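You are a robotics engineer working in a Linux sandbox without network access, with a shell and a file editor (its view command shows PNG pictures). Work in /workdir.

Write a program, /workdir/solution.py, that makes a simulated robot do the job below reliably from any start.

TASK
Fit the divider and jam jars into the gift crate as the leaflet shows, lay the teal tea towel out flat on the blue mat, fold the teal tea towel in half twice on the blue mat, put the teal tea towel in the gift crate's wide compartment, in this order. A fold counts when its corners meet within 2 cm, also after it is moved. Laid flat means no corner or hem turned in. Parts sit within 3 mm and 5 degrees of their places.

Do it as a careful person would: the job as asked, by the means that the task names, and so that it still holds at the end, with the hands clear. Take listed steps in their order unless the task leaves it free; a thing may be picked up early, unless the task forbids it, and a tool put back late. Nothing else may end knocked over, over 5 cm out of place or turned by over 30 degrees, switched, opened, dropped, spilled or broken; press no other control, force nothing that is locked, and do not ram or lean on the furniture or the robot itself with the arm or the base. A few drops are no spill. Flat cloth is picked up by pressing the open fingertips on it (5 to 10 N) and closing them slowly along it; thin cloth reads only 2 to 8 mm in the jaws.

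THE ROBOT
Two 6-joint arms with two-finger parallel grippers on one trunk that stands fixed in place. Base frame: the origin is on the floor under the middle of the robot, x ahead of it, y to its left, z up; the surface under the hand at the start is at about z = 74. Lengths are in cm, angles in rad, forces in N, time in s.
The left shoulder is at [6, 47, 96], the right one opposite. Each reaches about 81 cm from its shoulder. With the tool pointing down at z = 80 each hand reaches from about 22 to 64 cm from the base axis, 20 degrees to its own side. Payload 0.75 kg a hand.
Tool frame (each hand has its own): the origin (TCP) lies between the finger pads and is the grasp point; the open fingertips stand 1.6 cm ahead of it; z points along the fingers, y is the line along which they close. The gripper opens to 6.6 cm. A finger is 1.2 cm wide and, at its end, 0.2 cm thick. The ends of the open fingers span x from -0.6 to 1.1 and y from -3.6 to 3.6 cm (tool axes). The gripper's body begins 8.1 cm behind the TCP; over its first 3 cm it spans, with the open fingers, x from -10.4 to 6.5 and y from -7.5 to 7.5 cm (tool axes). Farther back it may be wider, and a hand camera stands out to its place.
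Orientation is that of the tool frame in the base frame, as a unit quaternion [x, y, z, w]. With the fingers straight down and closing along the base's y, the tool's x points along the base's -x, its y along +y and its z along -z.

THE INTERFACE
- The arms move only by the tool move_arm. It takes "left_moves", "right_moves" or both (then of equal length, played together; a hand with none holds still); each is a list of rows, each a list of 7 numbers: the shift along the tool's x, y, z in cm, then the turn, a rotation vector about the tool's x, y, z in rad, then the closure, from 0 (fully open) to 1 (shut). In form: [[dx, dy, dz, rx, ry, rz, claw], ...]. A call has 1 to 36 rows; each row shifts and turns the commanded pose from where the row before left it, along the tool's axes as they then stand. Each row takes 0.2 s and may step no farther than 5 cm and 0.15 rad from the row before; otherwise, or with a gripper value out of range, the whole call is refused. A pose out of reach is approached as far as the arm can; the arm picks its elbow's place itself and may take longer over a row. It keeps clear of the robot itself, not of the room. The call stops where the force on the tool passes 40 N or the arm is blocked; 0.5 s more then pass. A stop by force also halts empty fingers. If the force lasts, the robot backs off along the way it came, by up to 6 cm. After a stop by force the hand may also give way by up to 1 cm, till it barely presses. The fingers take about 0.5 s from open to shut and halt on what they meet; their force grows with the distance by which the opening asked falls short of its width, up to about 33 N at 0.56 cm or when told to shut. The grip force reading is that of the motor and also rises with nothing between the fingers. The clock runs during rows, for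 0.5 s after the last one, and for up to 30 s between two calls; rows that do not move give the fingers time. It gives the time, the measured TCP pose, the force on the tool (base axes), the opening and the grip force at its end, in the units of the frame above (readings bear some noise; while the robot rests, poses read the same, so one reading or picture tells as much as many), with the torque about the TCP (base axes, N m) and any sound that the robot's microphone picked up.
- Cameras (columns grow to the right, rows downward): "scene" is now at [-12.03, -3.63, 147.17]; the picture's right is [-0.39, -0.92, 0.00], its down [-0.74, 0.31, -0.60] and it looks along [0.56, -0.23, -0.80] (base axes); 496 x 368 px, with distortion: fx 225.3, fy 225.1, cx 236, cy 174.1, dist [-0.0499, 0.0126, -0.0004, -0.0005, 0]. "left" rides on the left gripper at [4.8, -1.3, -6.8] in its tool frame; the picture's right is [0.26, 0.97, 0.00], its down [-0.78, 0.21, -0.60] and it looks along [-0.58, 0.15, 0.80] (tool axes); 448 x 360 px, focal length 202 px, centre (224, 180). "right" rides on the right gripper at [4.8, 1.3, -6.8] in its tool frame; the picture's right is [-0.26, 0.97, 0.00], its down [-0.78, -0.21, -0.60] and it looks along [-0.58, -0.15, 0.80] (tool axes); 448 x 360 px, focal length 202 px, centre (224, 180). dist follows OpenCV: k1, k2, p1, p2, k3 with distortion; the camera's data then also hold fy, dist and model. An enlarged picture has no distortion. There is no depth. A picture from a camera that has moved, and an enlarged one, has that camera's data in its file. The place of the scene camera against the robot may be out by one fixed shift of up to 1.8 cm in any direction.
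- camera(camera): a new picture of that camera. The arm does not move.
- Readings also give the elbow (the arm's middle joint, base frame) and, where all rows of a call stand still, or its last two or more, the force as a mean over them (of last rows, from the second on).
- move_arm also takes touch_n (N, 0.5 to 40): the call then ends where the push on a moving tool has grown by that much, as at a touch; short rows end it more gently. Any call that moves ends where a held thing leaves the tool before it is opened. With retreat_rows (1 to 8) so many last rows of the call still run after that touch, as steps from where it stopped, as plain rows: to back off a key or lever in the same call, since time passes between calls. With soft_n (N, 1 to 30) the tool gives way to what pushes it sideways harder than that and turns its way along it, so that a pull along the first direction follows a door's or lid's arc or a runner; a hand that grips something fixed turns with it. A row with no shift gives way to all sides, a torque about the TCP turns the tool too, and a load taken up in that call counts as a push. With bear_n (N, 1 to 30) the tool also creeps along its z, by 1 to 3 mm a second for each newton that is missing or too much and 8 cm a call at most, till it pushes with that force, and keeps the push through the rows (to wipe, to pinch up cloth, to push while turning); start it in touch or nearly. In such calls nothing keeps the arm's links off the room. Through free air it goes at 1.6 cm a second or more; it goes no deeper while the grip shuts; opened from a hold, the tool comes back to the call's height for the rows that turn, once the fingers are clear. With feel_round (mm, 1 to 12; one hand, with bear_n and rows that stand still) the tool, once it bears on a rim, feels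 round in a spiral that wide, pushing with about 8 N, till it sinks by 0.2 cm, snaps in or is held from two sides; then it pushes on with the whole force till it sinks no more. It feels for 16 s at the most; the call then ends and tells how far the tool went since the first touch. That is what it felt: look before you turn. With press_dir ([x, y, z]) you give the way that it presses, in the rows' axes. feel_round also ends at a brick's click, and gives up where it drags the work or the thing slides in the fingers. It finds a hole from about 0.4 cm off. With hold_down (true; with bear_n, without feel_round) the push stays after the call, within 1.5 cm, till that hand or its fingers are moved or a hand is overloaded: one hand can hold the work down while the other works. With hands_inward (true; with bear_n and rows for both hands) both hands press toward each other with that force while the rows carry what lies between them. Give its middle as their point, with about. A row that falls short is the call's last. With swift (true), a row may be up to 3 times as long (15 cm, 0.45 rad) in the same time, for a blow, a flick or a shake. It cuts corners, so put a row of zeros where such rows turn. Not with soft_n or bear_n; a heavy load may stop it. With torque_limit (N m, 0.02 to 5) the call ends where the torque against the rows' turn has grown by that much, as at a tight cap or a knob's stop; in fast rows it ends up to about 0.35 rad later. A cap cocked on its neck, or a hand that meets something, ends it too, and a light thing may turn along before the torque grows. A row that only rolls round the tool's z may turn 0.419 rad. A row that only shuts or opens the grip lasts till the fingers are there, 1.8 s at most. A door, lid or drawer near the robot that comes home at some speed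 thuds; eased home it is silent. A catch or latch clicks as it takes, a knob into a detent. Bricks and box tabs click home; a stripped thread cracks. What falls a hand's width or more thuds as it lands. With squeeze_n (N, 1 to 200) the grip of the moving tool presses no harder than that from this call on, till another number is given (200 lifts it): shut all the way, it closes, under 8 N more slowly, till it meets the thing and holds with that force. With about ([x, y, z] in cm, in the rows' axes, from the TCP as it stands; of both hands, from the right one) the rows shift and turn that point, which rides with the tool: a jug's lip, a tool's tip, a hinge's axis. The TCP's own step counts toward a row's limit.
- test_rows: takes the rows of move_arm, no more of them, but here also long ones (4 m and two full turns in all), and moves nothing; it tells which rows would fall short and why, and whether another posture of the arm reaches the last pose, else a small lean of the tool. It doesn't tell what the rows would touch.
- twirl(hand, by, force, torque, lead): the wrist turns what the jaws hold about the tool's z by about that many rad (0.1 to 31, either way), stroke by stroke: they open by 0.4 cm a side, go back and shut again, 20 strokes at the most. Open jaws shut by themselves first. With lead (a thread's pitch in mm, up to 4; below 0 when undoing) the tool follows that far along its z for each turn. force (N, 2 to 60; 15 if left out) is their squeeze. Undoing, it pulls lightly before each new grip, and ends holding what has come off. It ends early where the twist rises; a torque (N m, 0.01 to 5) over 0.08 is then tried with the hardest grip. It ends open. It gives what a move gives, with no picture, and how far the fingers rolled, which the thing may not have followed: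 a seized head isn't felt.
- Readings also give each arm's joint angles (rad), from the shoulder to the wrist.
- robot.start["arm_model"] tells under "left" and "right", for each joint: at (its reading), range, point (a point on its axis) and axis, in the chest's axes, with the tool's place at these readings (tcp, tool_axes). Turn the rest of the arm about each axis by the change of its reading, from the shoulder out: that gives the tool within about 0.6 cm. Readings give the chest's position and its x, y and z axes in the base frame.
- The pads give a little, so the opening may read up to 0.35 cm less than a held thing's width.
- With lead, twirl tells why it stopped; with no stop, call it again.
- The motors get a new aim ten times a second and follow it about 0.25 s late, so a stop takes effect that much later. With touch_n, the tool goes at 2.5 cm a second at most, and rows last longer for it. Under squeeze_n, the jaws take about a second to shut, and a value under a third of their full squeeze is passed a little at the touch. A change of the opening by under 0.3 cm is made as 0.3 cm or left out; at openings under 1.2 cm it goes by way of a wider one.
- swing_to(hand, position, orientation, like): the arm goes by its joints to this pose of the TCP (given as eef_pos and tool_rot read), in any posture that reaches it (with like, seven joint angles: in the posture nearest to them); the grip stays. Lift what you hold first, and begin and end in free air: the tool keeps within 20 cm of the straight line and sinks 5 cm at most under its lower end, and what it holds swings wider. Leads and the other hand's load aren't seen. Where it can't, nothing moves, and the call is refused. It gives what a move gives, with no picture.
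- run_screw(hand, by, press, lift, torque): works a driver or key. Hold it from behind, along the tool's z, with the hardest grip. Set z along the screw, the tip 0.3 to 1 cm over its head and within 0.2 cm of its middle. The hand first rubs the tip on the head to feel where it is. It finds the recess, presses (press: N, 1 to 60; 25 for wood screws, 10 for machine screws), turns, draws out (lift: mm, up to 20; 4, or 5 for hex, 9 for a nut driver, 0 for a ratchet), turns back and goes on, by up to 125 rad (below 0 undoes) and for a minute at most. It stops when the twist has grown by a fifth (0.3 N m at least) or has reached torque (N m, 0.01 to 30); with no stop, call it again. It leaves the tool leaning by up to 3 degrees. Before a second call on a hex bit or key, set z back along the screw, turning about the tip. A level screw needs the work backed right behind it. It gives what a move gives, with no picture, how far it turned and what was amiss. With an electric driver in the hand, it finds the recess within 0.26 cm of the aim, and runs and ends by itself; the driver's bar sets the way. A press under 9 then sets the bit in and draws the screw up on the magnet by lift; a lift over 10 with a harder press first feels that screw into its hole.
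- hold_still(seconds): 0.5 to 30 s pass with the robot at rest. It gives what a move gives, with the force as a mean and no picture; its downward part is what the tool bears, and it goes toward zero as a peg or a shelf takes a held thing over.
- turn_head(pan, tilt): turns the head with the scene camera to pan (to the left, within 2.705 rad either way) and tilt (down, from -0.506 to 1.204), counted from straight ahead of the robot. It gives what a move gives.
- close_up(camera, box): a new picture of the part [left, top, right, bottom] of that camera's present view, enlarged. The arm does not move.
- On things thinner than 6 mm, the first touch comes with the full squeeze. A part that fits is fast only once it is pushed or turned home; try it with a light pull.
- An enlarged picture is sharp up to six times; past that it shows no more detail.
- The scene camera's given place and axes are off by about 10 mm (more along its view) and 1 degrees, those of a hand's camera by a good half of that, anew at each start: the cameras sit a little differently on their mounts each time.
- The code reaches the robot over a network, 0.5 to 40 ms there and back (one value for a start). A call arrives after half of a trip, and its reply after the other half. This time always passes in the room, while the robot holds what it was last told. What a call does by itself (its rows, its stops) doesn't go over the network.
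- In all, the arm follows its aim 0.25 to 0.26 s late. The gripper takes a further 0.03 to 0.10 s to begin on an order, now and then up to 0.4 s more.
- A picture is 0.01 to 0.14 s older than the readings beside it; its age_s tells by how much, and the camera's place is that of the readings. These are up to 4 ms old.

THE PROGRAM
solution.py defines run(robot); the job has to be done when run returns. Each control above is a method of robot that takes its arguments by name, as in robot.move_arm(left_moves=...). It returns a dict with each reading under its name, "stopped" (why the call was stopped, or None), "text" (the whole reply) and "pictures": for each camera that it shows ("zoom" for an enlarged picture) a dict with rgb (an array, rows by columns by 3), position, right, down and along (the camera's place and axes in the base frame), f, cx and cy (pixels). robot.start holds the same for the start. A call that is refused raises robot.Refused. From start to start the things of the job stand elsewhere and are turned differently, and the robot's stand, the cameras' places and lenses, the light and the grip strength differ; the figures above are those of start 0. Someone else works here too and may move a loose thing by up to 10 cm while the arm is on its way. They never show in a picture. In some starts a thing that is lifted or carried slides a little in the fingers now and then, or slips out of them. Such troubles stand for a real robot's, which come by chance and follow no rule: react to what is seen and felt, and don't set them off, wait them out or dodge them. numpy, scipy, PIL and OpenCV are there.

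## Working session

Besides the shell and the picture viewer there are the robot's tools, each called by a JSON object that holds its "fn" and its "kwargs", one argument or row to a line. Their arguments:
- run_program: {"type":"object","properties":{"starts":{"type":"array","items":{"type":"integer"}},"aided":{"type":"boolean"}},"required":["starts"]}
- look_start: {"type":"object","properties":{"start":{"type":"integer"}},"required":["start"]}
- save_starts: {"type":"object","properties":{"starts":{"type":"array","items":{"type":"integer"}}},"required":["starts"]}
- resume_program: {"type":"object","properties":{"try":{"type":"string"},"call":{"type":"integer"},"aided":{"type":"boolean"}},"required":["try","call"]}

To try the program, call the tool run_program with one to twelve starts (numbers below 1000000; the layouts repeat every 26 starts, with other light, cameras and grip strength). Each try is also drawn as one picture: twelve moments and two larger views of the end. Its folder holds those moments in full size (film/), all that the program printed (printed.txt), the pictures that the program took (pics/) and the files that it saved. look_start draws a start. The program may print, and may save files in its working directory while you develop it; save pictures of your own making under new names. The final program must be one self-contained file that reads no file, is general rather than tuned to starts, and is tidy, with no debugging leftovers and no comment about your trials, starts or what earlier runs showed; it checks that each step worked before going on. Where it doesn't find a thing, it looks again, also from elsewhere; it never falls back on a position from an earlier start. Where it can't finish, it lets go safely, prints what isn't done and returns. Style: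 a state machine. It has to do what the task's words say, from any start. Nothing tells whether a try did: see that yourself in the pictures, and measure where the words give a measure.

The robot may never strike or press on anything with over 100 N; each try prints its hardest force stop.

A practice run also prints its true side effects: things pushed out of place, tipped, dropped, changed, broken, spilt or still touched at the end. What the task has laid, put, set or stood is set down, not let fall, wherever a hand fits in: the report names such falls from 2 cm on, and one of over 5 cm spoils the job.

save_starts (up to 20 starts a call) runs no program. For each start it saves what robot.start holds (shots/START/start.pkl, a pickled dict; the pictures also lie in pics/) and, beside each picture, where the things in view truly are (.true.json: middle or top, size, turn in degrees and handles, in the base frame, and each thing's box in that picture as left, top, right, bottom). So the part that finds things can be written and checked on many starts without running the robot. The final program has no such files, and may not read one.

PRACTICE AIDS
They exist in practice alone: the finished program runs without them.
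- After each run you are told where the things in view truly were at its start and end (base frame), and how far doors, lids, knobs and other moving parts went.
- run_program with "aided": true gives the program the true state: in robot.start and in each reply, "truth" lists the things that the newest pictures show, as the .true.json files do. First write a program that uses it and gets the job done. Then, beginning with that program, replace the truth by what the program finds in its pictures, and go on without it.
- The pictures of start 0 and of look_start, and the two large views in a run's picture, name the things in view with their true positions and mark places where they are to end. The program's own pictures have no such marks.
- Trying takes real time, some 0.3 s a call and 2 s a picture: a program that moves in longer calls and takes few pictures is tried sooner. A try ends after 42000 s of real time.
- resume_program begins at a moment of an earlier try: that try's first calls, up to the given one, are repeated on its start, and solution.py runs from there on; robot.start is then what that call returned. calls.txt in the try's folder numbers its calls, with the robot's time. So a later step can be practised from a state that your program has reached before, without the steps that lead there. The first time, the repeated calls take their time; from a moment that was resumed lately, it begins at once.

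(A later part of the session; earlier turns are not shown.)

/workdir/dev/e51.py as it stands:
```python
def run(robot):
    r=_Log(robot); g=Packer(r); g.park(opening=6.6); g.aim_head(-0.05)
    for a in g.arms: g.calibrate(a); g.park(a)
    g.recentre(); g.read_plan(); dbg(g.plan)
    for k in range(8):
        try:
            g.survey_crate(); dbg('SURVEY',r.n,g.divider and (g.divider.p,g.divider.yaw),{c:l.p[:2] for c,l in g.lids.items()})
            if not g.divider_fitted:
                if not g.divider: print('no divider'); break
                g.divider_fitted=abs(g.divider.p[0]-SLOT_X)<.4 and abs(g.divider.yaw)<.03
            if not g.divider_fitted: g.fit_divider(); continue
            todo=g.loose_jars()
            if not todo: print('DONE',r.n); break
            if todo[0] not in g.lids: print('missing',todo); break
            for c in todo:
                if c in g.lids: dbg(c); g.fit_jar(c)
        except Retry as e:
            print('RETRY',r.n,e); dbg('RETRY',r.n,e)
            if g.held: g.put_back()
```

```bash
cd /workdir && wc -l src/*.py dev/logwrap.py dev/cl.py dev/e51.py && cat src/10_core.py src/20_vision.py
```

```text
  313 src/10_core.py
  160 src/20_vision.py
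   86 src/30_rig.py
  238 src/40_crate_vision.py
  236 src/50_packer.py
   24 dev/logwrap.py
  271 dev/cl.py
   19 dev/e51.py
 1347 total
import itertools
import re

import cv2
import numpy as np
from scipy import ndimage
from scipy.optimize import least_squares, linear_sum_assignment
from scipy.spatial.transform import Rotation

TABLE_Z = 74.0
UP = np.array([0.0, 0.0, 1.0])


class Retry(Exception):
    """A step did not work; the state machine decides what to try next."""


# ---------------------------------------------------------------- geometry

def unit(v):
    v = np.asarray(v, float)
    return v / (np.linalg.norm(v, axis=-1, keepdims=True) + 1e-12)


def dist(a, b):
    return float(np.linalg.norm(np.subtract(a, b)))


def wrap(angle):
    return (angle + np.pi) % (2 * np.pi) - np.pi


def heading(v):
    return float(np.arctan2(v[1], v[0]))


def along(angle):
    return np.array([np.cos(angle), np.sin(angle)])


def across(v):
    return np.array([-v[1], v[0]])


def at(xy, z):
    xy = np.asarray(xy, float)[..., :2]
    return np.concatenate([xy, np.broadcast_to(z, xy.shape[:-1])[..., None]], axis=-1)


def turn(rotvec):
    return Rotation.from_rotvec(rotvec).as_matrix()


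def rotvec_of(matrix):
    return Rotation.from_matrix(matrix).as_rotvec()


def rot_y(angle):
    c, s = np.cos(angle), np.sin(angle)
    return np.array([[c, 0, s], [0, 1, 0], [-s, 0, c]])


def rot_z(angle):
    c, s = np.cos(angle), np.sin(angle)
    return np.array([[c, -s, 0], [s, c, 0], [0, 0, 1]])


def pointing_down(yaw, lean=(0.0, 0.0)):
    """Tool axes with the hand camera facing `yaw`; the fingertips lean toward the vector `lean` by its length."""
    return turn([lean[1], -lean[0], 0.0]) @ rot_z(yaw) @ np.diag([-1.0, 1.0, -1.0])


class Pose:
    """A rigid frame: origin p and axes R (columns)."""

    def __init__(self, p=(0.0, 0.0, 0.0), R=np.eye(3)):
        self.p, self.R = np.array(p, float), np.array(R, float)

    def __matmul__(self, other):
        return Pose(self.p + self.R @ other.p, self.R @ other.R)

    def __call__(self, points):
        return np.asarray(points, float) @ self.R.T + self.p

    def inv(self):
        return Pose(-self.R.T @ self.p, self.R.T)

    def shifted(self, by):
        return Pose(self.p + by, self.R)

    def raised(self, height):
        return self.shifted(height * UP)

    def nudged(self, x):
        """This frame turned by x[:3] and shifted by x[3:], both in its own axes."""
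        return self @ Pose(x[3:], turn(x[:3]))

    def offset_from(self, other):
        d = other.inv() @ self
        return np.r_[rotvec_of(d.R), d.p]

    @property
    def yaw(self):
        return heading(self.R[:, 0])


# ---------------------------------------------------------------- arms

UPPER_ARM = np.array([5.955, 0.0, 30.0])
FOREARM, HAND_LENGTH = 30.0, 19.97
FINGERTIP = 1.5
FULL_OPENING = 6.6
JOINT_LOW = np.array([-2.9, -1.7, 0.50, -2.0, 0.15, -3.0])
JOINT_HIGH = np.array([2.9, 1.18, 3.0, 2.0, 2.14, 3.0])
JOINT_FRICTION = np.array([0.0025, 0.014, 0.0065, 0.0025, 0.0035, 0.0035])
JOINT_SAG = np.array([0.0, -0.020, -0.005, 0.0, 0.0, 0.0])
MAX_LEAN = 0.7
MAX_ROWS = 36


class Arm:
    """Kinematics and state of one arm. Its joints trail the command by sag and friction, which it learns and leads."""

    def __init__(self, side, start):
        self.side = side
        model = start["arm_model"][side]
        self.shoulder = np.add(start["chest position"], model["point"][1])
        mirror = np.sign(model["axis"][0][2])
        self.signs = np.array([mirror, 1, 1, mirror, 1, mirror])
        self.claw = 0.0
        self.offsets, self.base, self.mount = np.zeros(6), np.zeros(3), None
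        self.read(start)
        self.goal = self.command = self.reading
        self.way, self.lag = np.zeros(6), np.c_[JOINT_SAG, JOINT_FRICTION]
        self.doubt = np.array([np.diag([0.01, 0.3 * f]) ** 2 for f in JOINT_FRICTION])

    def forward(self, q):
        upper = rot_z(q[0]) @ rot_y(q[1])
        fore = upper @ rot_y(q[2])
        R = fore @ rot_z(q[3]) @ rot_y(q[4]) @ rot_z(q[5])
        return Pose(self.shoulder + self.base + upper @ UPPER_ARM + FOREARM * fore[:, 2] + HAND_LENGTH * R[:, 2], R)

    def inverse(self, pose):
        w = pose.p - HAND_LENGTH * pose.R[:, 2] - self.shoulder - self.base
        upper, crank = np.linalg.norm(UPPER_ARM), np.arctan2(UPPER_ARM[0], UPPER_ARM[2])
        bend = np.arccos(np.clip((w @ w - upper ** 2 - FOREARM ** 2) / (2 * upper * FOREARM), -1, 1))
        lift = np.arctan2(np.hypot(w[0], w[1]), w[2]) - np.arctan2(FOREARM * np.sin(bend),
                                                                   upper + FOREARM * np.cos(bend))
        q = [heading(w), lift - crank, bend + crank]
        m = (rot_z(q[0]) @ rot_y(q[1] + q[2])).T @ pose.R
        return np.array(q + [np.arctan2(m[1, 2], m[0, 2]), np.arccos(np.clip(m[2, 2], -1, 1)),
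                             np.arctan2(m[2, 1], -m[2, 0])])

    def margin(self, pose):
        """How far (rad) the nearest joint stays from its end at this pose; below zero it is out of reach."""
        q = self.inverse(pose) - self.offsets
        return float(np.minimum(q - JOINT_LOW, JOINT_HIGH - q).min())

    def true_pose(self, q, reading):
        """Where the tool is at these motor readings, once the joints' offsets are allowed for."""
        return self.forward(q + self.offsets).shifted(reading.p - self.forward(q).p + self.base)

    def read(self, reply):
        self.q = np.delete(reply[self.side + "_joint angles"], 2) * self.signs
        self.reading = Pose(reply[self.side + "_eef_pos"], self.forward(self.q).R)
        self.pose = self.true_pose(self.q, self.reading)
        self.width = reply[self.side + "_width"]
        self.force = np.array(reply[self.side + "_ft_force"])

    @property
    def tip(self):
        return self.pose([0.0, 0.0, FINGERTIP])

    @property
    def yaw(self):
        return heading(-self.pose.R[:, 0])

    def reach(self, tip, yaw, lean=(0.0, 0.0), level=False):
        """The pose with the fingertips at `tip`, leaning outward as far as the reach needs (None if it is too far).

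        With `level` it leans only about the closing line, so that both fingertips stay at one height."""
        way = unit(np.subtract(tip, self.shoulder)[:2])
        if level:
            way = along(yaw) * np.sign(along(yaw) @ way)
        for more in np.arange(0.0, MAX_LEAN, 0.02):
            R = pointing_down(yaw, more * way + lean)
            pose = Pose(tip - FINGERTIP * R[:, 2], R)
            if self.margin(pose) > 0.03 and self.inverse(pose)[2] > np.interp(more, [0, 0.35, 0.6], [1.1, 1.0, 0.6]):
                return pose
        return None

    def learn_lag(self):
        """After a move through free air: a Kalman update of each joint's sag and friction from what it fell short by."""
        h = np.c_[np.ones(6), self.way]
        ph = np.einsum("jab,jb->ja", self.doubt, h)
        gain = ph / (np.sum(ph * h, axis=1) + 0.002 ** 2)[:, None]
        self.lag = self.lag + gain * (self.inverse(self.goal) - self.inverse(self.pose))[:, None]
        self.doubt = self.doubt - gain[:, :, None] * ph[:, None]

    def line(self, a, b, count):
        """Poses on the straight line from a to b, turning the way the joints would."""
        qa, qb = self.inverse(a), self.inverse(b)
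        return [Pose(a.p + t * (b.p - a.p), self.forward(qa + t * (qb - qa)).R)
                for t in np.arange(1, count + 1) / count]

    def steps(self, a, b, step):
        spin = np.abs(self.inverse(b) - self.inverse(a))
        angle = max(np.linalg.norm(rotvec_of(a.R.T @ b.R)), spin[5] - spin[0])
        return max(1, int(np.ceil(max(dist(a.p, b.p) / step, angle / min(0.11, 0.06 * step)))))

    def commands(self, poses):
        """The commands under which the tool passes through these poses."""
        commands, q = [], self.inverse(self.pose)
        self.doubt = self.doubt + np.diag([0.0015 + 0.0002 * dist(self.pose.p, poses[-1].p), 0.0]) ** 2
        for self.goal in poses:
            need = self.inverse(self.goal) - q
            self.way = np.where(np.abs(need) > 0.001, np.sign(need), self.way)
            q = q + need
            commands.append(self.forward(q - self.offsets + self.lag[:, 0] + self.way * self.lag[:, 1]).shifted(-self.base))
        return commands

    def rows(self, commands, claws):
        """Gives (row, command after it) for each row that it takes to pass through these commands."""
        rows, here = [], self.command
        for there, claw in zip(commands, claws):
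            x = there.offset_from(here)
            parts = int(max(np.linalg.norm(x[:3]) / 0.149, np.linalg.norm(x[3:]) / 4.95)) + 1
            for k in range(parts):
                row = [*turn(-x[:3] * k / parts) @ x[3:] / parts, *x[:3] / parts, claw]
                rows.append(([float(v) for v in row], here.nudged(x * (k + 1) / parts)))
            here = there
        return rows


def claw_for(opening):
    return float(np.clip(1 - opening / FULL_OPENING, 0, 1))


class Body:
    """The robot's two arms and head."""

    def __init__(self, robot):
        self.robot = robot
        self.left, self.right = Arm("left", robot.start), Arm("right", robot.start)
        self.arms = (self.left, self.right)
        self.reply = robot.start

    def note(self, reply):
        self.reply = reply
        for arm in self.arms:
            arm.read(reply)
        return reply

    def send(self, rows, **options):
        """Plays {arm: rows}, going on where only a slip of the held thing ends a call; gives any other stop."""
        count = max(len(r) for r in rows.values())
        rows = {arm: r + [([0.0] * 6 + r[-1][0][6:], r[-1][1])] * (count - len(r)) for arm, r in rows.items()}
        done = 0
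        while done < count:
            part = {arm: r[done:done + MAX_ROWS] for arm, r in rows.items()}
            stopped = self.note(self.robot.move_arm(**{arm.side + "_moves": [row for row, _ in r]
                                                       for arm, r in part.items()}, **options))["stopped"]
            row = re.search(r"row (\d+)", stopped or "")
            played = int(row.group(1)) if row else min(MAX_ROWS, count - done)
            for arm, r in part.items():
                before = r[played - 2][1] if played > 1 else arm.command
                arm.claw, arm.command = r[played - 1][0][6], r[played - 1][1]
                if stopped:
                    way = unit(arm.command.p - before.p)
                    arm.command = arm.command.shifted(way * (way @ (arm.reading.p - arm.command.p)))
            if stopped and "left the tool" not in stopped:
                return stopped
            done += played
        return None

    def move(self, routes, step=3.5, opening=None, free=True, **options):
        """Takes each arm of {arm: [poses]} through its poses on straight lines, all in step."""
        paths = {arm: [] for arm in routes}
        last = {arm: arm.pose for arm in routes}
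        for goals in zip(*routes.values()):
            count = max(arm.steps(last[arm], goal, step) for arm, goal in zip(routes, goals))
            for arm, goal in zip(routes, goals):
                paths[arm] += arm.line(last[arm], goal, count)
                last[arm] = goal
        stopped = self.send({arm: arm.rows(arm.commands(path),
                                           itertools.repeat(arm.claw if opening is None else claw_for(opening)))
                             for arm, path in paths.items()}, **options)
        if free and not stopped:
            for arm in routes:
                arm.learn_lag()
        return stopped

    def go(self, arm, *poses, **options):
        return self.move({arm: poses}, **options)

    def grip(self, arms, opening, count=1, wait=0, **options):
        """Brings the fingers to this opening over `count` rows."""
        claws = {arm: [*np.linspace(arm.claw, claw_for(opening), count + 1)[1:], *[claw_for(opening)] * wait]
                 for arm in arms}
        return self.send({arm: arm.rows([arm.command] * len(c), c) for arm, c in claws.items()}, **options)

    def press(self, arm, force, shifts, openings):
        """Bears down with this force while the tool passes through the shifts and the fingers through the openings."""
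        start = arm.command
        rows = arm.rows([start.shifted(shift) for shift in shifts], [claw_for(w) for w in openings])
        return self.send({arm: rows}, bear_n=force, press_dir=(start.R.T @ -UP).tolist())

    def jump(self, arm, goal):
        """Commands a nearby pose outright, so that the command is known again after a press or a stop."""
        arm.command = arm.commands([goal])[0]
        self.note(self.robot.swing_to(hand=arm.side, position=arm.command.p.tolist(),
                                      orientation=Rotation.from_matrix(arm.command.R).as_quat().tolist()))
        arm.learn_lag()


# ---------------------------------------------------------------- pictures

class View:
    """A picture without distortion and the pose of the camera that took it (axes: right, down, along)."""

    def __init__(self, picture, pose=None):
        self.rgb = picture["rgb"].astype(np.float32)
        self.f, self.centre = picture["f"], np.array([picture["cx"], picture["cy"]], float)
        axes = np.array([picture["right"], picture["down"], picture["along"]], float).T
        self.given = Pose(picture["position"], Rotation.from_matrix(axes).as_matrix())
        self.pose = pose or self.given
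        self.clear = np.ones(self.rgb.shape[:2], np.float32)

    def project(self, points, pose=None):
        p = (pose or self.pose).inv()(points)
        return self.centre + self.f * p[..., :2] / np.maximum(p[..., 2:], 0.1)

    def rays(self, pixels):
        """Directions in the camera's own axes."""
        p = (np.asarray(pixels, float) - self.centre) / self.f
        return np.concatenate([p, np.ones_like(p[..., :1])], axis=-1)

    def onto(self, pixels, z=TABLE_Z, pose=None):
        """Where these pixels lie on the level plane at height z."""
        pose = pose or self.pose
        d = self.rays(pixels) @ pose.R.T
        return pose.p[:2] + d[..., :2] * (z - pose.p[2]) / np.minimum(d[..., 2:], -0.02)

    def sample(self, image, pixels):
        pixels = np.asarray(pixels, np.float32)
        flat = pixels.reshape(-1, pixels.shape[-2] if pixels.ndim > 2 else 1, 2)
        values = cv2.remap(image, flat[..., 0], flat[..., 1], cv2.INTER_LINEAR)
        return values.reshape(pixels.shape[:-1] + image.shape[2:])

    def hide(self, points):
        """Marks as hidden what the convex body with these corners covers."""
        depth = self.pose.inv()(points)[:, 2] - 0.5
        cuts = [a + (b - a) * da / (da - db) for a, da in zip(points, depth) for b, db in zip(points, depth) if da > 0 > db]
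        if depth.max() > 0:
            corners = self.project(np.array([*points[depth > 0], *cuts]))
            cv2.fillConvexPoly(self.clear, cv2.convexHull(corners.astype(np.int32)), 0)

    def sees(self, pixels):
        return self.sample(self.clear, pixels) > 0.99


def plan_points(centre, half, pitch):
    """The points of a raster that covers centre ± half; its first axis runs along x."""
    axes = [c + np.arange(-h, h + pitch / 2, pitch) for c, h in zip(centre, half)]
    return np.stack(np.meshgrid(*axes, indexing="ij"), axis=-1)


def disc(radius):
    return cv2.getStructuringElement(cv2.MORPH_ELLIPSE, (2 * int(radius) + 1,) * 2)


def opened(mask, radius):
    return cv2.morphologyEx(mask.astype(np.uint8), cv2.MORPH_OPEN, disc(radius)) > 0


def closed(mask, radius):
    return cv2.morphologyEx(mask.astype(np.uint8), cv2.MORPH_CLOSE, disc(radius)) > 0


# ---------------------------------------------------------------- the mat, whose grid calibrates cameras and arms

MAT_HALF = np.array([21.0, 26.0])
GRID = 2.0


def is_blue(rgb):
    r, g, b = np.moveaxis(cv2.GaussianBlur(rgb, (0, 0), 1.5), -1, 0)
    return (b - g > 0.13 * b) & (b > 60) & (g > 0.98 * r)


def is_pale(rgb):
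    return (np.ptp(rgb, axis=-1) < 0.25 * rgb.max(axis=-1)) & (rgb[..., 1] > 90)


def find_mat(view):
    """The mat's middle: the place where its outline holds the most blue and the least bare table."""
    pitch = 0.5
    points = plan_points((45.0, 0.0), MAT_HALF + 25, pitch)
    top = view.sample(view.rgb, view.project(at(points, TABLE_Z)))
    blue = is_blue(top)
    votes = blue.astype(np.float32) - opened(is_pale(top) & ~blue, 1.5 / pitch)
    score = cv2.boxFilter(votes, -1, tuple((2 * MAT_HALF[::-1] / pitch + 1).astype(int)),
                          borderType=cv2.BORDER_CONSTANT)
    return points[np.unravel_index(score.argmax(), score.shape)] if score.max() > 0.15 else None


def mat_cell(views, mat):
    """The shift by whole grid cells that puts the mat's outline where these views show it."""
    normals = np.repeat([[1, 0], [-1, 0], [0, 1], [0, -1]], 50, axis=0)
    outline = mat + MAT_HALF * (normals + np.abs(normals[:, ::-1]) * np.tile(np.linspace(-1, 1, 50), 4)[:, None])
    shifts = plan_points((0, 0), (4 * GRID,) * 2, GRID).reshape(-1, 2)
    score = np.zeros(len(shifts))
    for view in views:
        blue, pale = (mask.astype(np.float32) for mask in (is_blue(view.rgb), is_pale(view.rgb)))
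        inner, outer = (view.project(at(outline + shifts[:, None] + d * normals, TABLE_Z)) for d in (-0.8, 0.8))
        score += np.sum(view.sample(blue, inner) * view.sample(pale, outer) - view.sample(blue, outer), axis=1)
    return shifts[score.argmax()]


def grid_points(view, mat):
    """Pixels on the mat's lines, the axis (0 or 1) that each one fixes, and a pixel's size along that axis."""
    blue = ndimage.binary_erosion(closed(is_blue(view.rgb), 3), iterations=3)
    grey = view.rgb[..., 0] + view.rgb[..., 1]
    xx, xy, yy = (ndimage.gaussian_filter(grey, 1.1, order=o) for o in ((0, 2), (1, 1), (2, 0)))
    ridge = np.maximum(np.hypot((xx - yy) / 2, xy) - (xx + yy) / 2, 0) * blue
    line = blue & (ridge > np.percentile(ridge[blue], 85)) if blue.any() else blue
    angle = np.arctan2(*(cv2.GaussianBlur(t * ridge, (0, 0), 1.5)[line] for t in (-2 * xy, yy - xx))) / 2
    pixels, normal = np.argwhere(line)[:, ::-1].astype(float), along(angle).T
    points = view.onto(pixels)
    way = np.abs(unit(view.onto(pixels + across(normal.T).T) - points))
    axis = way.argmin(axis=1)
    size = np.abs(view.onto(pixels + normal) - points)[np.arange(len(axis)), axis]
    keep = (way.max(axis=1) > 0.92) & (size < 0.33) & np.all(np.abs(points - mat) < MAT_HALF + 1, axis=1)
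    return pixels[keep][::2], axis[keep][::2], size[keep][::2]


def fit_grid(view, mat):
    """The camera's pose from the mat's lines, taken in the grid cell nearest to view.pose; None if they don't show."""
    pixels, axis, size = grid_points(view, mat)
    if len(pixels) < 300:
        return None

    def off_line(pose, use):
        value = view.onto(pixels[use], pose=pose)[np.arange(use.sum()), axis[use]] - (mat + MAT_HALF)[axis[use]]
        return (value + GRID / 2) % GRID - GRID / 2

    points = view.onto(pixels)
    radius = max((np.linalg.norm(points - seed, axis=1) for seed in points[::20]), key=lambda r: (r < 4).sum())
    phase = [np.angle(np.exp(2j * np.pi / GRID * off_line(view.pose, (radius < 4) & (axis == k))).sum())
             for k in (0, 1)]
    start, x = view.pose.shifted(at(phase, 0) * -GRID / (2 * np.pi)), np.zeros(6)
    for reach in (4, 6, 9, 13, 19, 28, 70):
        use = radius < reach
        fit = least_squares(lambda x: np.r_[off_line(start.nudged(x), use) / np.hypot(size[use], 0.03),
                                            x[:3] / 0.02, x[3:] / 0.5], x, loss="cauchy", f_scale=1.5, max_nfev=12)
        x = fit.x
    if np.mean(np.abs(fit.fun) < 1.2) < 0.7:
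        return None
    pose = start.nudged(x)
    return pose.shifted(at(GRID * np.round((view.pose.p - pose.p) / GRID), 0))


def fit_arm(arm, given_mount, shots):
    """Sets the arm's joint offsets, base shift and camera mount from (joints, reading, camera pose) of some views."""
    spread = np.repeat([0.006, 0.04, 2.0, 0.008, 0.5], 3)

    def misfit(x):
        arm.offsets, arm.base, arm.mount = x[:6], x[6:9], given_mount.nudged(x[9:])
        errors = [seen.offset_from(arm.true_pose(q, reading) @ arm.mount) for q, reading, seen in shots]
        return np.r_[(np.array(errors) / np.repeat([0.002, 0.05], 3)).ravel(), x / spread]

    spread[0], spread[8] = 0.025, 0.15
    return np.median(np.abs(misfit(least_squares(misfit, np.zeros(15), loss="soft_l1", x_scale=spread).x)))
```

```bash
cd /workdir && cat src/30_rig.py src/40_crate_vision.py
```

```text
# ---------------------------------------------------------------- the robot with its cameras

FINGER = np.array([[-0.7, 0.0, 1.7], [1.0, 0.0, 1.7], [-0.7, 0.4, 1.7], [1.6, 0.0, -3], [1.6, 4.0, -3],
                   [-1.5, 0.0, -5.5], [-1.5, 1.0, -8], [-1.5, 6, -8], [1.6, 0.0, -5.5], [1.6, 5, -5.5]])


class Rig(Body):
    """The robot in a frame that is tied to the mat; the head stays still once the mat is found."""

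    def __init__(self, robot):
        super().__init__(robot)
        self.mat = self.scene = None

    def park(self, *arms, opening=None):
        routes = {}
        for arm in arms or self.arms:
            side = np.sign(arm.shoulder[1])
            rest = arm.reach(np.array([30.0, 58.0 * side, TABLE_Z + 30]), 0.45 * side)
            routes[arm] = [arm.reach(at(arm.tip, max(arm.tip[2], TABLE_Z + 14)), arm.yaw) or arm.pose, rest]
        self.move(routes, opening=opening)

    def look(self, arm):
        view = View(self.robot.camera(camera=arm.side)["pictures"][arm.side], arm.mount and arm.pose @ arm.mount)
        for side in (-1, 1):
            view.hide(arm.pose((FINGER + [0, arm.width / 2, 0]) * [1, side, 1]))
        return view

    def survey(self, centre, half, z=(TABLE_Z, TABLE_Z)):
        """An enlarged scene picture of the box over centre ± half."""
        corners = np.array([at(np.add(centre, np.multiply(half, s)), h)
                            for s in ((-1, -1), (-1, 1), (1, 1), (1, -1)) for h in z])
        pixels = self.scene.project(corners)
        middle, size = (pixels.max(axis=0) + pixels.min(axis=0)) / 2, np.array(self.scene.rgb.shape[1::-1])
        half_box = size * min(0.5, (np.ptp(pixels, axis=0) / size).max() / 2)
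        middle = np.clip(middle, half_box, size - half_box)
        box = [int(v) for v in (*middle - half_box, *middle + half_box)]
        return View(self.robot.close_up(camera="scene", box=box)["pictures"]["zoom"], self.scene.pose)

    def aim_head(self, pan):
        """Turns the head to the table, finds the mat and calibrates the scene camera on it."""
        self.note(self.robot.turn_head(pan=pan, tilt=0.9))
        self.scene = View(self.robot.camera(camera="scene")["pictures"]["scene"])
        mat = find_mat(self.scene)
        view = None if mat is None else self.survey(mat, MAT_HALF + 3)
        pose = view and fit_grid(view, mat)
        if pose is None:
            raise Retry("the mat is not in view")
        view.pose = pose
        self.mat = mat + mat_cell([view], mat)
        self.scene.pose = pose

    def calibrate(self, arm):
        """Finds the arm's joint offsets and its camera's mount from views of the mat in several postures."""
        side = np.sign(arm.shoulder[1])
        spots = [(-20, 4, 28, 0.8, 0.0), (-8, 2, 20, 0.0, 0.0), (-2, 0, 14, 0.7, 0.0), (4, 0, 10, 1.5, 0.15),
                 (-10, -6, 13, 2.6, 0.0), (6, 2, 12, 0.6, -0.2), (-10, -4, 9, -0.3, 0.2), (-6, -4, 14, -1.1, 0.0),
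                 (-2, 0, 10, -1.9, -0.15)]
        shots, views = [], []
        for x, y, height, roll, lean in spots:
            xy = self.mat + [x, y - (10 if side < 0 else 0)]
            way = unit(xy - arm.shoulder[:2])
            xy = arm.shoulder[:2] + way * min(dist(xy, arm.shoulder[:2]), 63.0)
            self.go(arm, arm.reach(at(xy, TABLE_Z + height), heading(way) + side * roll, lean * across(way)),
                    opening=FULL_OPENING)
            view = self.look(arm)
            view.pose = fit_grid(view, self.mat)
            if view.pose:
                views.append(view)
                shots.append((arm.q, arm.reading, view.pose))
                misfit = fit_arm(arm, arm.reading.inv() @ view.given, shots)
                self.note(self.reply)
        if len(shots) < 4 or misfit > 1.5:
            raise Retry(f"the {arm.side} hand could not be calibrated")
        arm.base = arm.base + at(-mat_cell(views, self.mat), 0)
        self.note(self.reply)
        dbg('cal', len(shots), round(misfit, 2))  # DBG

    def recentre(self):
        """Moves the frame from the mat's roughly known place to where the arms' own readings put it."""
        shift = at(np.mean([arm.base for arm in self.arms], axis=0), 0)
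        self.mat, self.scene.pose = self.mat - shift[:2], self.scene.pose.shifted(-shift)
        for arm in self.arms:
            arm.base, arm.goal = arm.base - shift, arm.goal.shifted(-shift)
        self.note(self.reply)


# ---------------------------------------------------------------- edge models

class Edges:
    """Points on a thing's edges, each with its tangent, the way to its inner side and the colour that side gains."""

    def __init__(self, parts, channels=lambda rgb: rgb):
        self.points, self.tangents, self.normals, self.colours = (np.concatenate(c) for c in zip(*parts))
        self.channels = channels

    @staticmethod
    def line(a, b, normal, colour, count=45):
        return (np.linspace(a, b, count), *(np.tile(v, (count, 1)) for v in (unit(np.subtract(b, a)), normal, colour)))

    @staticmethod
    def arc(centre, radius, outward, colour, angles=np.arange(0, 2 * np.pi, np.pi / 12)):
        spokes = at(along(angles).T, 0)
        return centre + radius * spokes, np.cross(UP, spokes), outward * spokes, np.tile(colour, (len(angles), 1))

    def best_of(self, view, poses, gap):
        """The one of these poses at which the colours `gap` cm to either side of the edges differ the most."""
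        image = self.channels(cv2.GaussianBlur(view.rgb, (0, 0), 1.0))
        inner, outer = (view.project(np.array([pose(self.points + d * self.normals) for pose in poses]))
                        for d in (gap, -gap))
        gain = np.sum((view.sample(image, inner) - view.sample(image, outer)) * self.colours, axis=-1)
        return poses[np.sum(np.tanh(gain / 50) * view.sees(inner) * view.sees(outer), axis=1).argmax()]

    def match(self, view, pose, reach):
        """For the points in view: the strongest edge within `reach` pixels, the way across it, and its strength."""
        pixels = view.project(pose(self.points))
        tangent, normal = (view.project(pose(self.points + 0.05 * v)) - pixels for v in (self.tangents, self.normals))
        way = across(unit(tangent).T).T
        way *= np.sign(np.sum(way * normal, axis=1))[:, None]
        steps = np.arange(-reach - 1, reach + 1.01, 0.5)
        track = pixels[:, None] + steps[:, None] * way[:, None]
        profile = view.sample(self.channels(cv2.GaussianBlur(view.rgb, (0, 0), 0.7)), track)
        gain = np.einsum("nsc,nc->ns", profile[:, 2:] - profile[:, :-2], self.colours)
        best = np.clip((gain * np.exp(-0.5 * (steps[1:-1] / reach) ** 2)).argmax(axis=1), 1, len(steps) - 4)
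        before, peak, after = (gain[np.arange(len(best)), best + k] for k in (-1, 0, 1))
        shift = steps[best + 1] + 0.25 * np.clip((after - before) / (2 * peak - before - after + 1e-9), -2, 2)
        seen = view.sees(track).all(axis=1) & (view.pose.inv()(pose(self.points))[:, 2] > 2)
        return self.points[seen], (pixels + shift[:, None] * way)[seen], way[seen], peak[seen]

    def fit(self, view, pose_of, spread, reaches):
        """The pose pose_of(x), x within about `spread` of zero, that fits best, and the share of the edges found."""
        x = np.zeros(len(spread))
        for reach in reaches:
            points, pixels, way, strength = self.match(view, pose_of(x), reach)
            weight = (strength > 8) * reach / np.sqrt(10 + len(points) / 10)

            def errors(x):
                return np.sum((view.project(pose_of(x)(points)) - pixels) * way, axis=1)

            def misfit(x):
                e = errors(x) * 3 / reach
                return np.r_[2 * weight * np.sign(e) * np.sqrt(np.log1p(e * e)), x / spread]

            x = least_squares(misfit, x, x_scale=spread, max_nfev=10).x
        return pose_of(x), np.sum((weight > 0) & (np.abs(errors(x)) < 1)) / max(len(points), 0.1 * len(self.points))


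def level_pose(xy, yaw):
    return Pose(at(xy, TABLE_Z), rot_z(yaw))


def hue_of(rgb):
    """Hue (rad), saturation and value."""
    hue, saturation, value = np.moveaxis(cv2.cvtColor(rgb, cv2.COLOR_RGB2HSV), -1, 0)
    return np.radians(hue), saturation, value


def has_colour(rgb, hue, spread, saturation):
    h, s, v = hue_of(rgb)
    return (np.abs(wrap(h - np.radians(hue))) < np.radians(spread)) & (s > saturation) & (v > 50)


# ---------------------------------------------------------------- the crate, in its own frame: x leads from rack to wide compartment

CRATE_HALF = np.array([14.75, 14.2])
CRATE_WALL, CRATE_FLOOR, CRATE_RIM = 0.7, 0.6, 4.2
RACK_TOP, RACK_EDGE = 2.6, -8.3
POCKET_RADIUS = 2.4
POCKETS = np.array([[-11.15, 5.3 * k] for k in range(-2, 3)])
SLOT_X = -7.6
WIDE_X = 3.55
DIVIDER = np.array([1.2, 26.8, 4.8])
LID_RADIUS, JAR_HEIGHT = 2.06, 6.8
LID_TOP, DIVIDER_TOP = CRATE_FLOOR + JAR_HEIGHT, CRATE_FLOOR + DIVIDER[2]
WOOD = (40, 19, 0.22)
DARK_WOOD = (14, 9, 0.4)
LID_COLOURS = {"red": lambda r, g, b: r - np.maximum(g, b) - 2 * np.abs(g - b),
               "yellow": lambda r, g, b: g - b - 1.5 * np.abs(r - g),
               "green": lambda r, g, b: g - np.maximum(r, b),
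               "purple": lambda r, g, b: 2 * np.minimum(b - r, r - g),
               "pink": lambda r, g, b: 1.5 * (np.minimum(r, b) - g) - 4 * np.maximum(b - r - 5, 0)}


def likeness(rgb, colour):
    return np.maximum(LID_COLOURS[colour](*np.moveaxis(rgb, -1, 0)), -20)


def crate_edges():
    parts = [Edges.line([RACK_EDGE, -12, RACK_TOP], [RACK_EDGE, 12, RACK_TOP], [-1, 0, 0], (1, 1, 0))]
    parts += [Edges.arc(at(pocket, RACK_TOP), POCKET_RADIUS, 1, (1, 1, 0)) for pocket in POCKETS]
    for out in np.array([[1, 0], [0, 1], [-1, 0], [0, -1]]):
        for inset, side, colour in ((0, -1, (1, 1, -1)), (CRATE_WALL, 1, (1, 1, 0))):
            middle, half = out * (CRATE_HALF - inset), across(out) * (CRATE_HALF - 1.2)
            parts.append(Edges.line(at(middle - half, CRATE_RIM), at(middle + half, CRATE_RIM), at(side * out, 0), colour))
    return Edges(parts)


CRATE_EDGES = crate_edges()


def crate_outline(view):
    """The crate's rough middle and turn (but for quarter turns) from the patch of wood that it makes."""
    pitch = 0.5
    points = plan_points((48.0, -10.0), (32, 70), pitch)
    top = view.sample(view.rgb, view.project(at(points, TABLE_Z + CRATE_RIM / 2)))
    wood = closed(opened(has_colour(top, *WOOD), 1), 2)
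    labels, count = ndimage.label(opened(ndimage.binary_fill_holes(wood), 1.2 / pitch))
    for k in range(count):
        middle, size, angle = cv2.minAreaRect(points[labels == k + 1].astype(np.float32))
        if 25 < min(size) and max(size) < 40:
            return np.array(middle), np.radians(angle)
    return None


def fit_crate(view, middle, yaws, reach, least):
    """The crate's pose within `reach` cm of `middle`; None if less than the share `least` of its edges shows."""
    poses = [level_pose(xy, yaw) for xy in plan_points(middle, (reach, reach), reach / 4).reshape(-1, 2) for yaw in yaws]
    crate = CRATE_EDGES.best_of(view, poses, 0.1 + reach / 8)

    def pose_of(x):
        return view.pose.nudged(x[3:]) @ view.pose.inv() @ crate.nudged(np.r_[0, 0, x[2], x[:2], 0])

    pose, share = CRATE_EDGES.fit(view, pose_of, np.array([0.3, 0.3, 0.02] + [0.003] * 3 + [0.12] * 3), (4, 3, 2, 2))
    fit_crate.share = share  # DBG
    return pose if share > least else None


def cylinder(radius, low, high):
    ring = radius * along(np.arange(12) * np.pi / 6).T
    return np.r_[at(ring, low), at(ring, high)]


JAR_BODY = cylinder(2.45, -JAR_HEIGHT, 0.1)
DIVIDER_BODY = np.array([[x, y, z] for x in (-0.7, 0.7) for y in (-13.4, 13.4) for z in (-DIVIDER[2], 0.1)])


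def fit_lid(view, colour, lid, reach, spread_z):
    """The pose of the lid's top face, within `reach` cm of the given one; None if it is not there."""
    away = heading(-lid.inv()(view.pose.p))
    edges = Edges([Edges.arc(np.zeros(3), LID_RADIUS, -1, (1,), away + np.linspace(-1.6, 1.6, 40))],
                  lambda rgb: likeness(rgb, colour)[..., None])
    shifts = plan_points((0, 0), (reach, reach), 0.12).reshape(-1, 2)
    lid = edges.best_of(view, [lid @ Pose(at(xy, 0)) for xy in shifts], 0.15)
    pose, share = edges.fit(view, lambda x: lid @ Pose(x), np.array([0.3, 0.3, spread_z]), (4, 2, 2))
    face = view.sample(view.rgb, view.project(pose(at(plan_points((0, 0), (1.2, 1.2), 0.3), 0))))
    fit_lid.share = share  # DBG
    return pose if share > 0.65 and likeness(face, colour).mean() > 15 else None


def spot_filter(image, radius):
    return cv2.GaussianBlur(image, (0, 0), 0.55 * radius) - cv2.GaussianBlur(image, (0, 0), 1.2 * radius)


def find_lids(view, crate):
    """The lid of each jar that stands upright in or near the crate."""
    pitch = 0.25
    points = plan_points(crate.p[:2], (28, 28), pitch)
    top = view.sample(view.rgb, view.project(at(points, TABLE_Z + LID_TOP)))
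    lids, free = {}, np.ones(points.shape[:2])
    for colour in LID_COLOURS:
        score = spot_filter(likeness(top, colour), LID_RADIUS / pitch) * free
        xy = points[np.unravel_index(score.argmax(), score.shape)]
        lid = fit_lid(view, colour, Pose(at(xy, TABLE_Z + LID_TOP), crate.R), 1.5, 0.03)
        if lid:
            lids[colour] = lid
            free *= np.linalg.norm(points - lid.p[:2], axis=-1) > 2.5
    return lids


def shows_divider(view, pose):
    pixels = view.project(pose(np.linspace([0, -12.5, 0], [0, 12.5, 0], 50)))
    face = view.sample(cv2.GaussianBlur(view.rgb, (0, 0), 1.0), pixels[:, None])
    hue, saturation, _ = hue_of(face)
    seen = view.sees(pixels)
    shows_divider.dbg = np.degrees(wrap(hue[seen, 0])), saturation[seen, 0]  # DBG
    return np.sum(seen & (np.abs(wrap(hue[:, 0] - 0.2)) < 0.25) & (saturation[:, 0] > 0.12)) > max(0.7 * seen.sum(), 10)


def find_divider(view, crate):
    """The divider where it stands on its edge in or near the crate."""
    points = plan_points(crate.p[:2], (28, 28), 0.25)
    top = view.sample(view.rgb, view.project(at(points, TABLE_Z + DIVIDER_TOP)))
    labels, count = ndimage.label(opened(has_colour(top, *DARK_WOOD), 1))
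    if not count:
        return None
    patch = points[labels == np.argmax(np.bincount(labels.ravel())[1:]) + 1]
    middle, yaw = patch.mean(axis=0), heading(np.linalg.eigh(np.cov(patch.T))[1][:, 0])
    yaw = crate.yaw + wrap(2 * (yaw - crate.yaw)) / 2
    middle = middle + unit((crate.p - view.pose.p)[:2])
    poses = [level_pose(middle, yaw + a) @ Pose([x, y, DIVIDER_TOP]) for x in np.arange(-2.4, 2.5, 0.2)
             for y in np.arange(-3, 3.1, 0.5) for a in np.linspace(-0.2, 0.2, 17)]
    eye, parts = poses[len(poses) // 2].inv()(view.pose.p), []
    for side in (-1, 1):
        x, y = side * DIVIDER[:2] / 2
        face_shows = side * (eye[0] - x) > 0
        parts += [Edges.line([x, -0.98 * y, 0], [x, 0.98 * y, 0], [-side, 0, 0], (0.6, 0.6, 0.6) if face_shows else (1, -2, 1)),
                  Edges.line([-0.3, y, 0], [0.3, y, 0], [0, -side, 0], (1, -2, 1), 4)]
    edges = Edges(parts)
    pose, share = edges.fit(view, edges.best_of(view, poses, 0.2).nudged, np.array([1e-3, 1e-3, 0.02, 0.3, 0.5, 0.03]),
                            (4, 3, 2, 2))
    find_divider.share = share  # DBG
    return pose if share > 0.4 and shows_divider(view, pose) else None


def read_leaflet(view):
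    """The lids' colours in the order of POCKETS, from a drawing of the filled rack; None if there is none in view."""
    images = [likeness(view.rgb, colour) for colour in LID_COLOURS]
    score = np.max([spot_filter(image, 4) for image in images], axis=0)
    peaks = np.argwhere(score == ndimage.maximum_filter(score, 7))
    spots = peaks[np.argsort(-score[tuple(peaks.T)])[:120], ::-1].astype(float)
    wood, best, plan = has_colour(view.rgb, *WOOD).astype(np.float32), 5.0, None
    for first, last in itertools.combinations(spots, 2):
        step = (last - first) / 4
        gaps = np.linalg.norm(np.linspace(first, last, 5)[:, None] - spots, axis=-1)
        if not 6 < np.linalg.norm(step) < 30 or gaps.min(axis=1).max() > 0.25 * np.linalg.norm(step):
            continue
        row = spots[gaps.argmin(axis=1)]
        votes = np.array([view.sample(image, row) for image in images]).T
        places, order = linear_sum_assignment(-votes)
        left, right = (view.sample(wood, row[1:4] + side * 2.5 * across(step)).mean() for side in (1, -1))
        if votes[places, order].min() > best and abs(left - right) > 0.6:
            best, plan = votes[places, order].min(), [list(LID_COLOURS)[k] for k in order[::1 if left > right else -1]]
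    return plan
```

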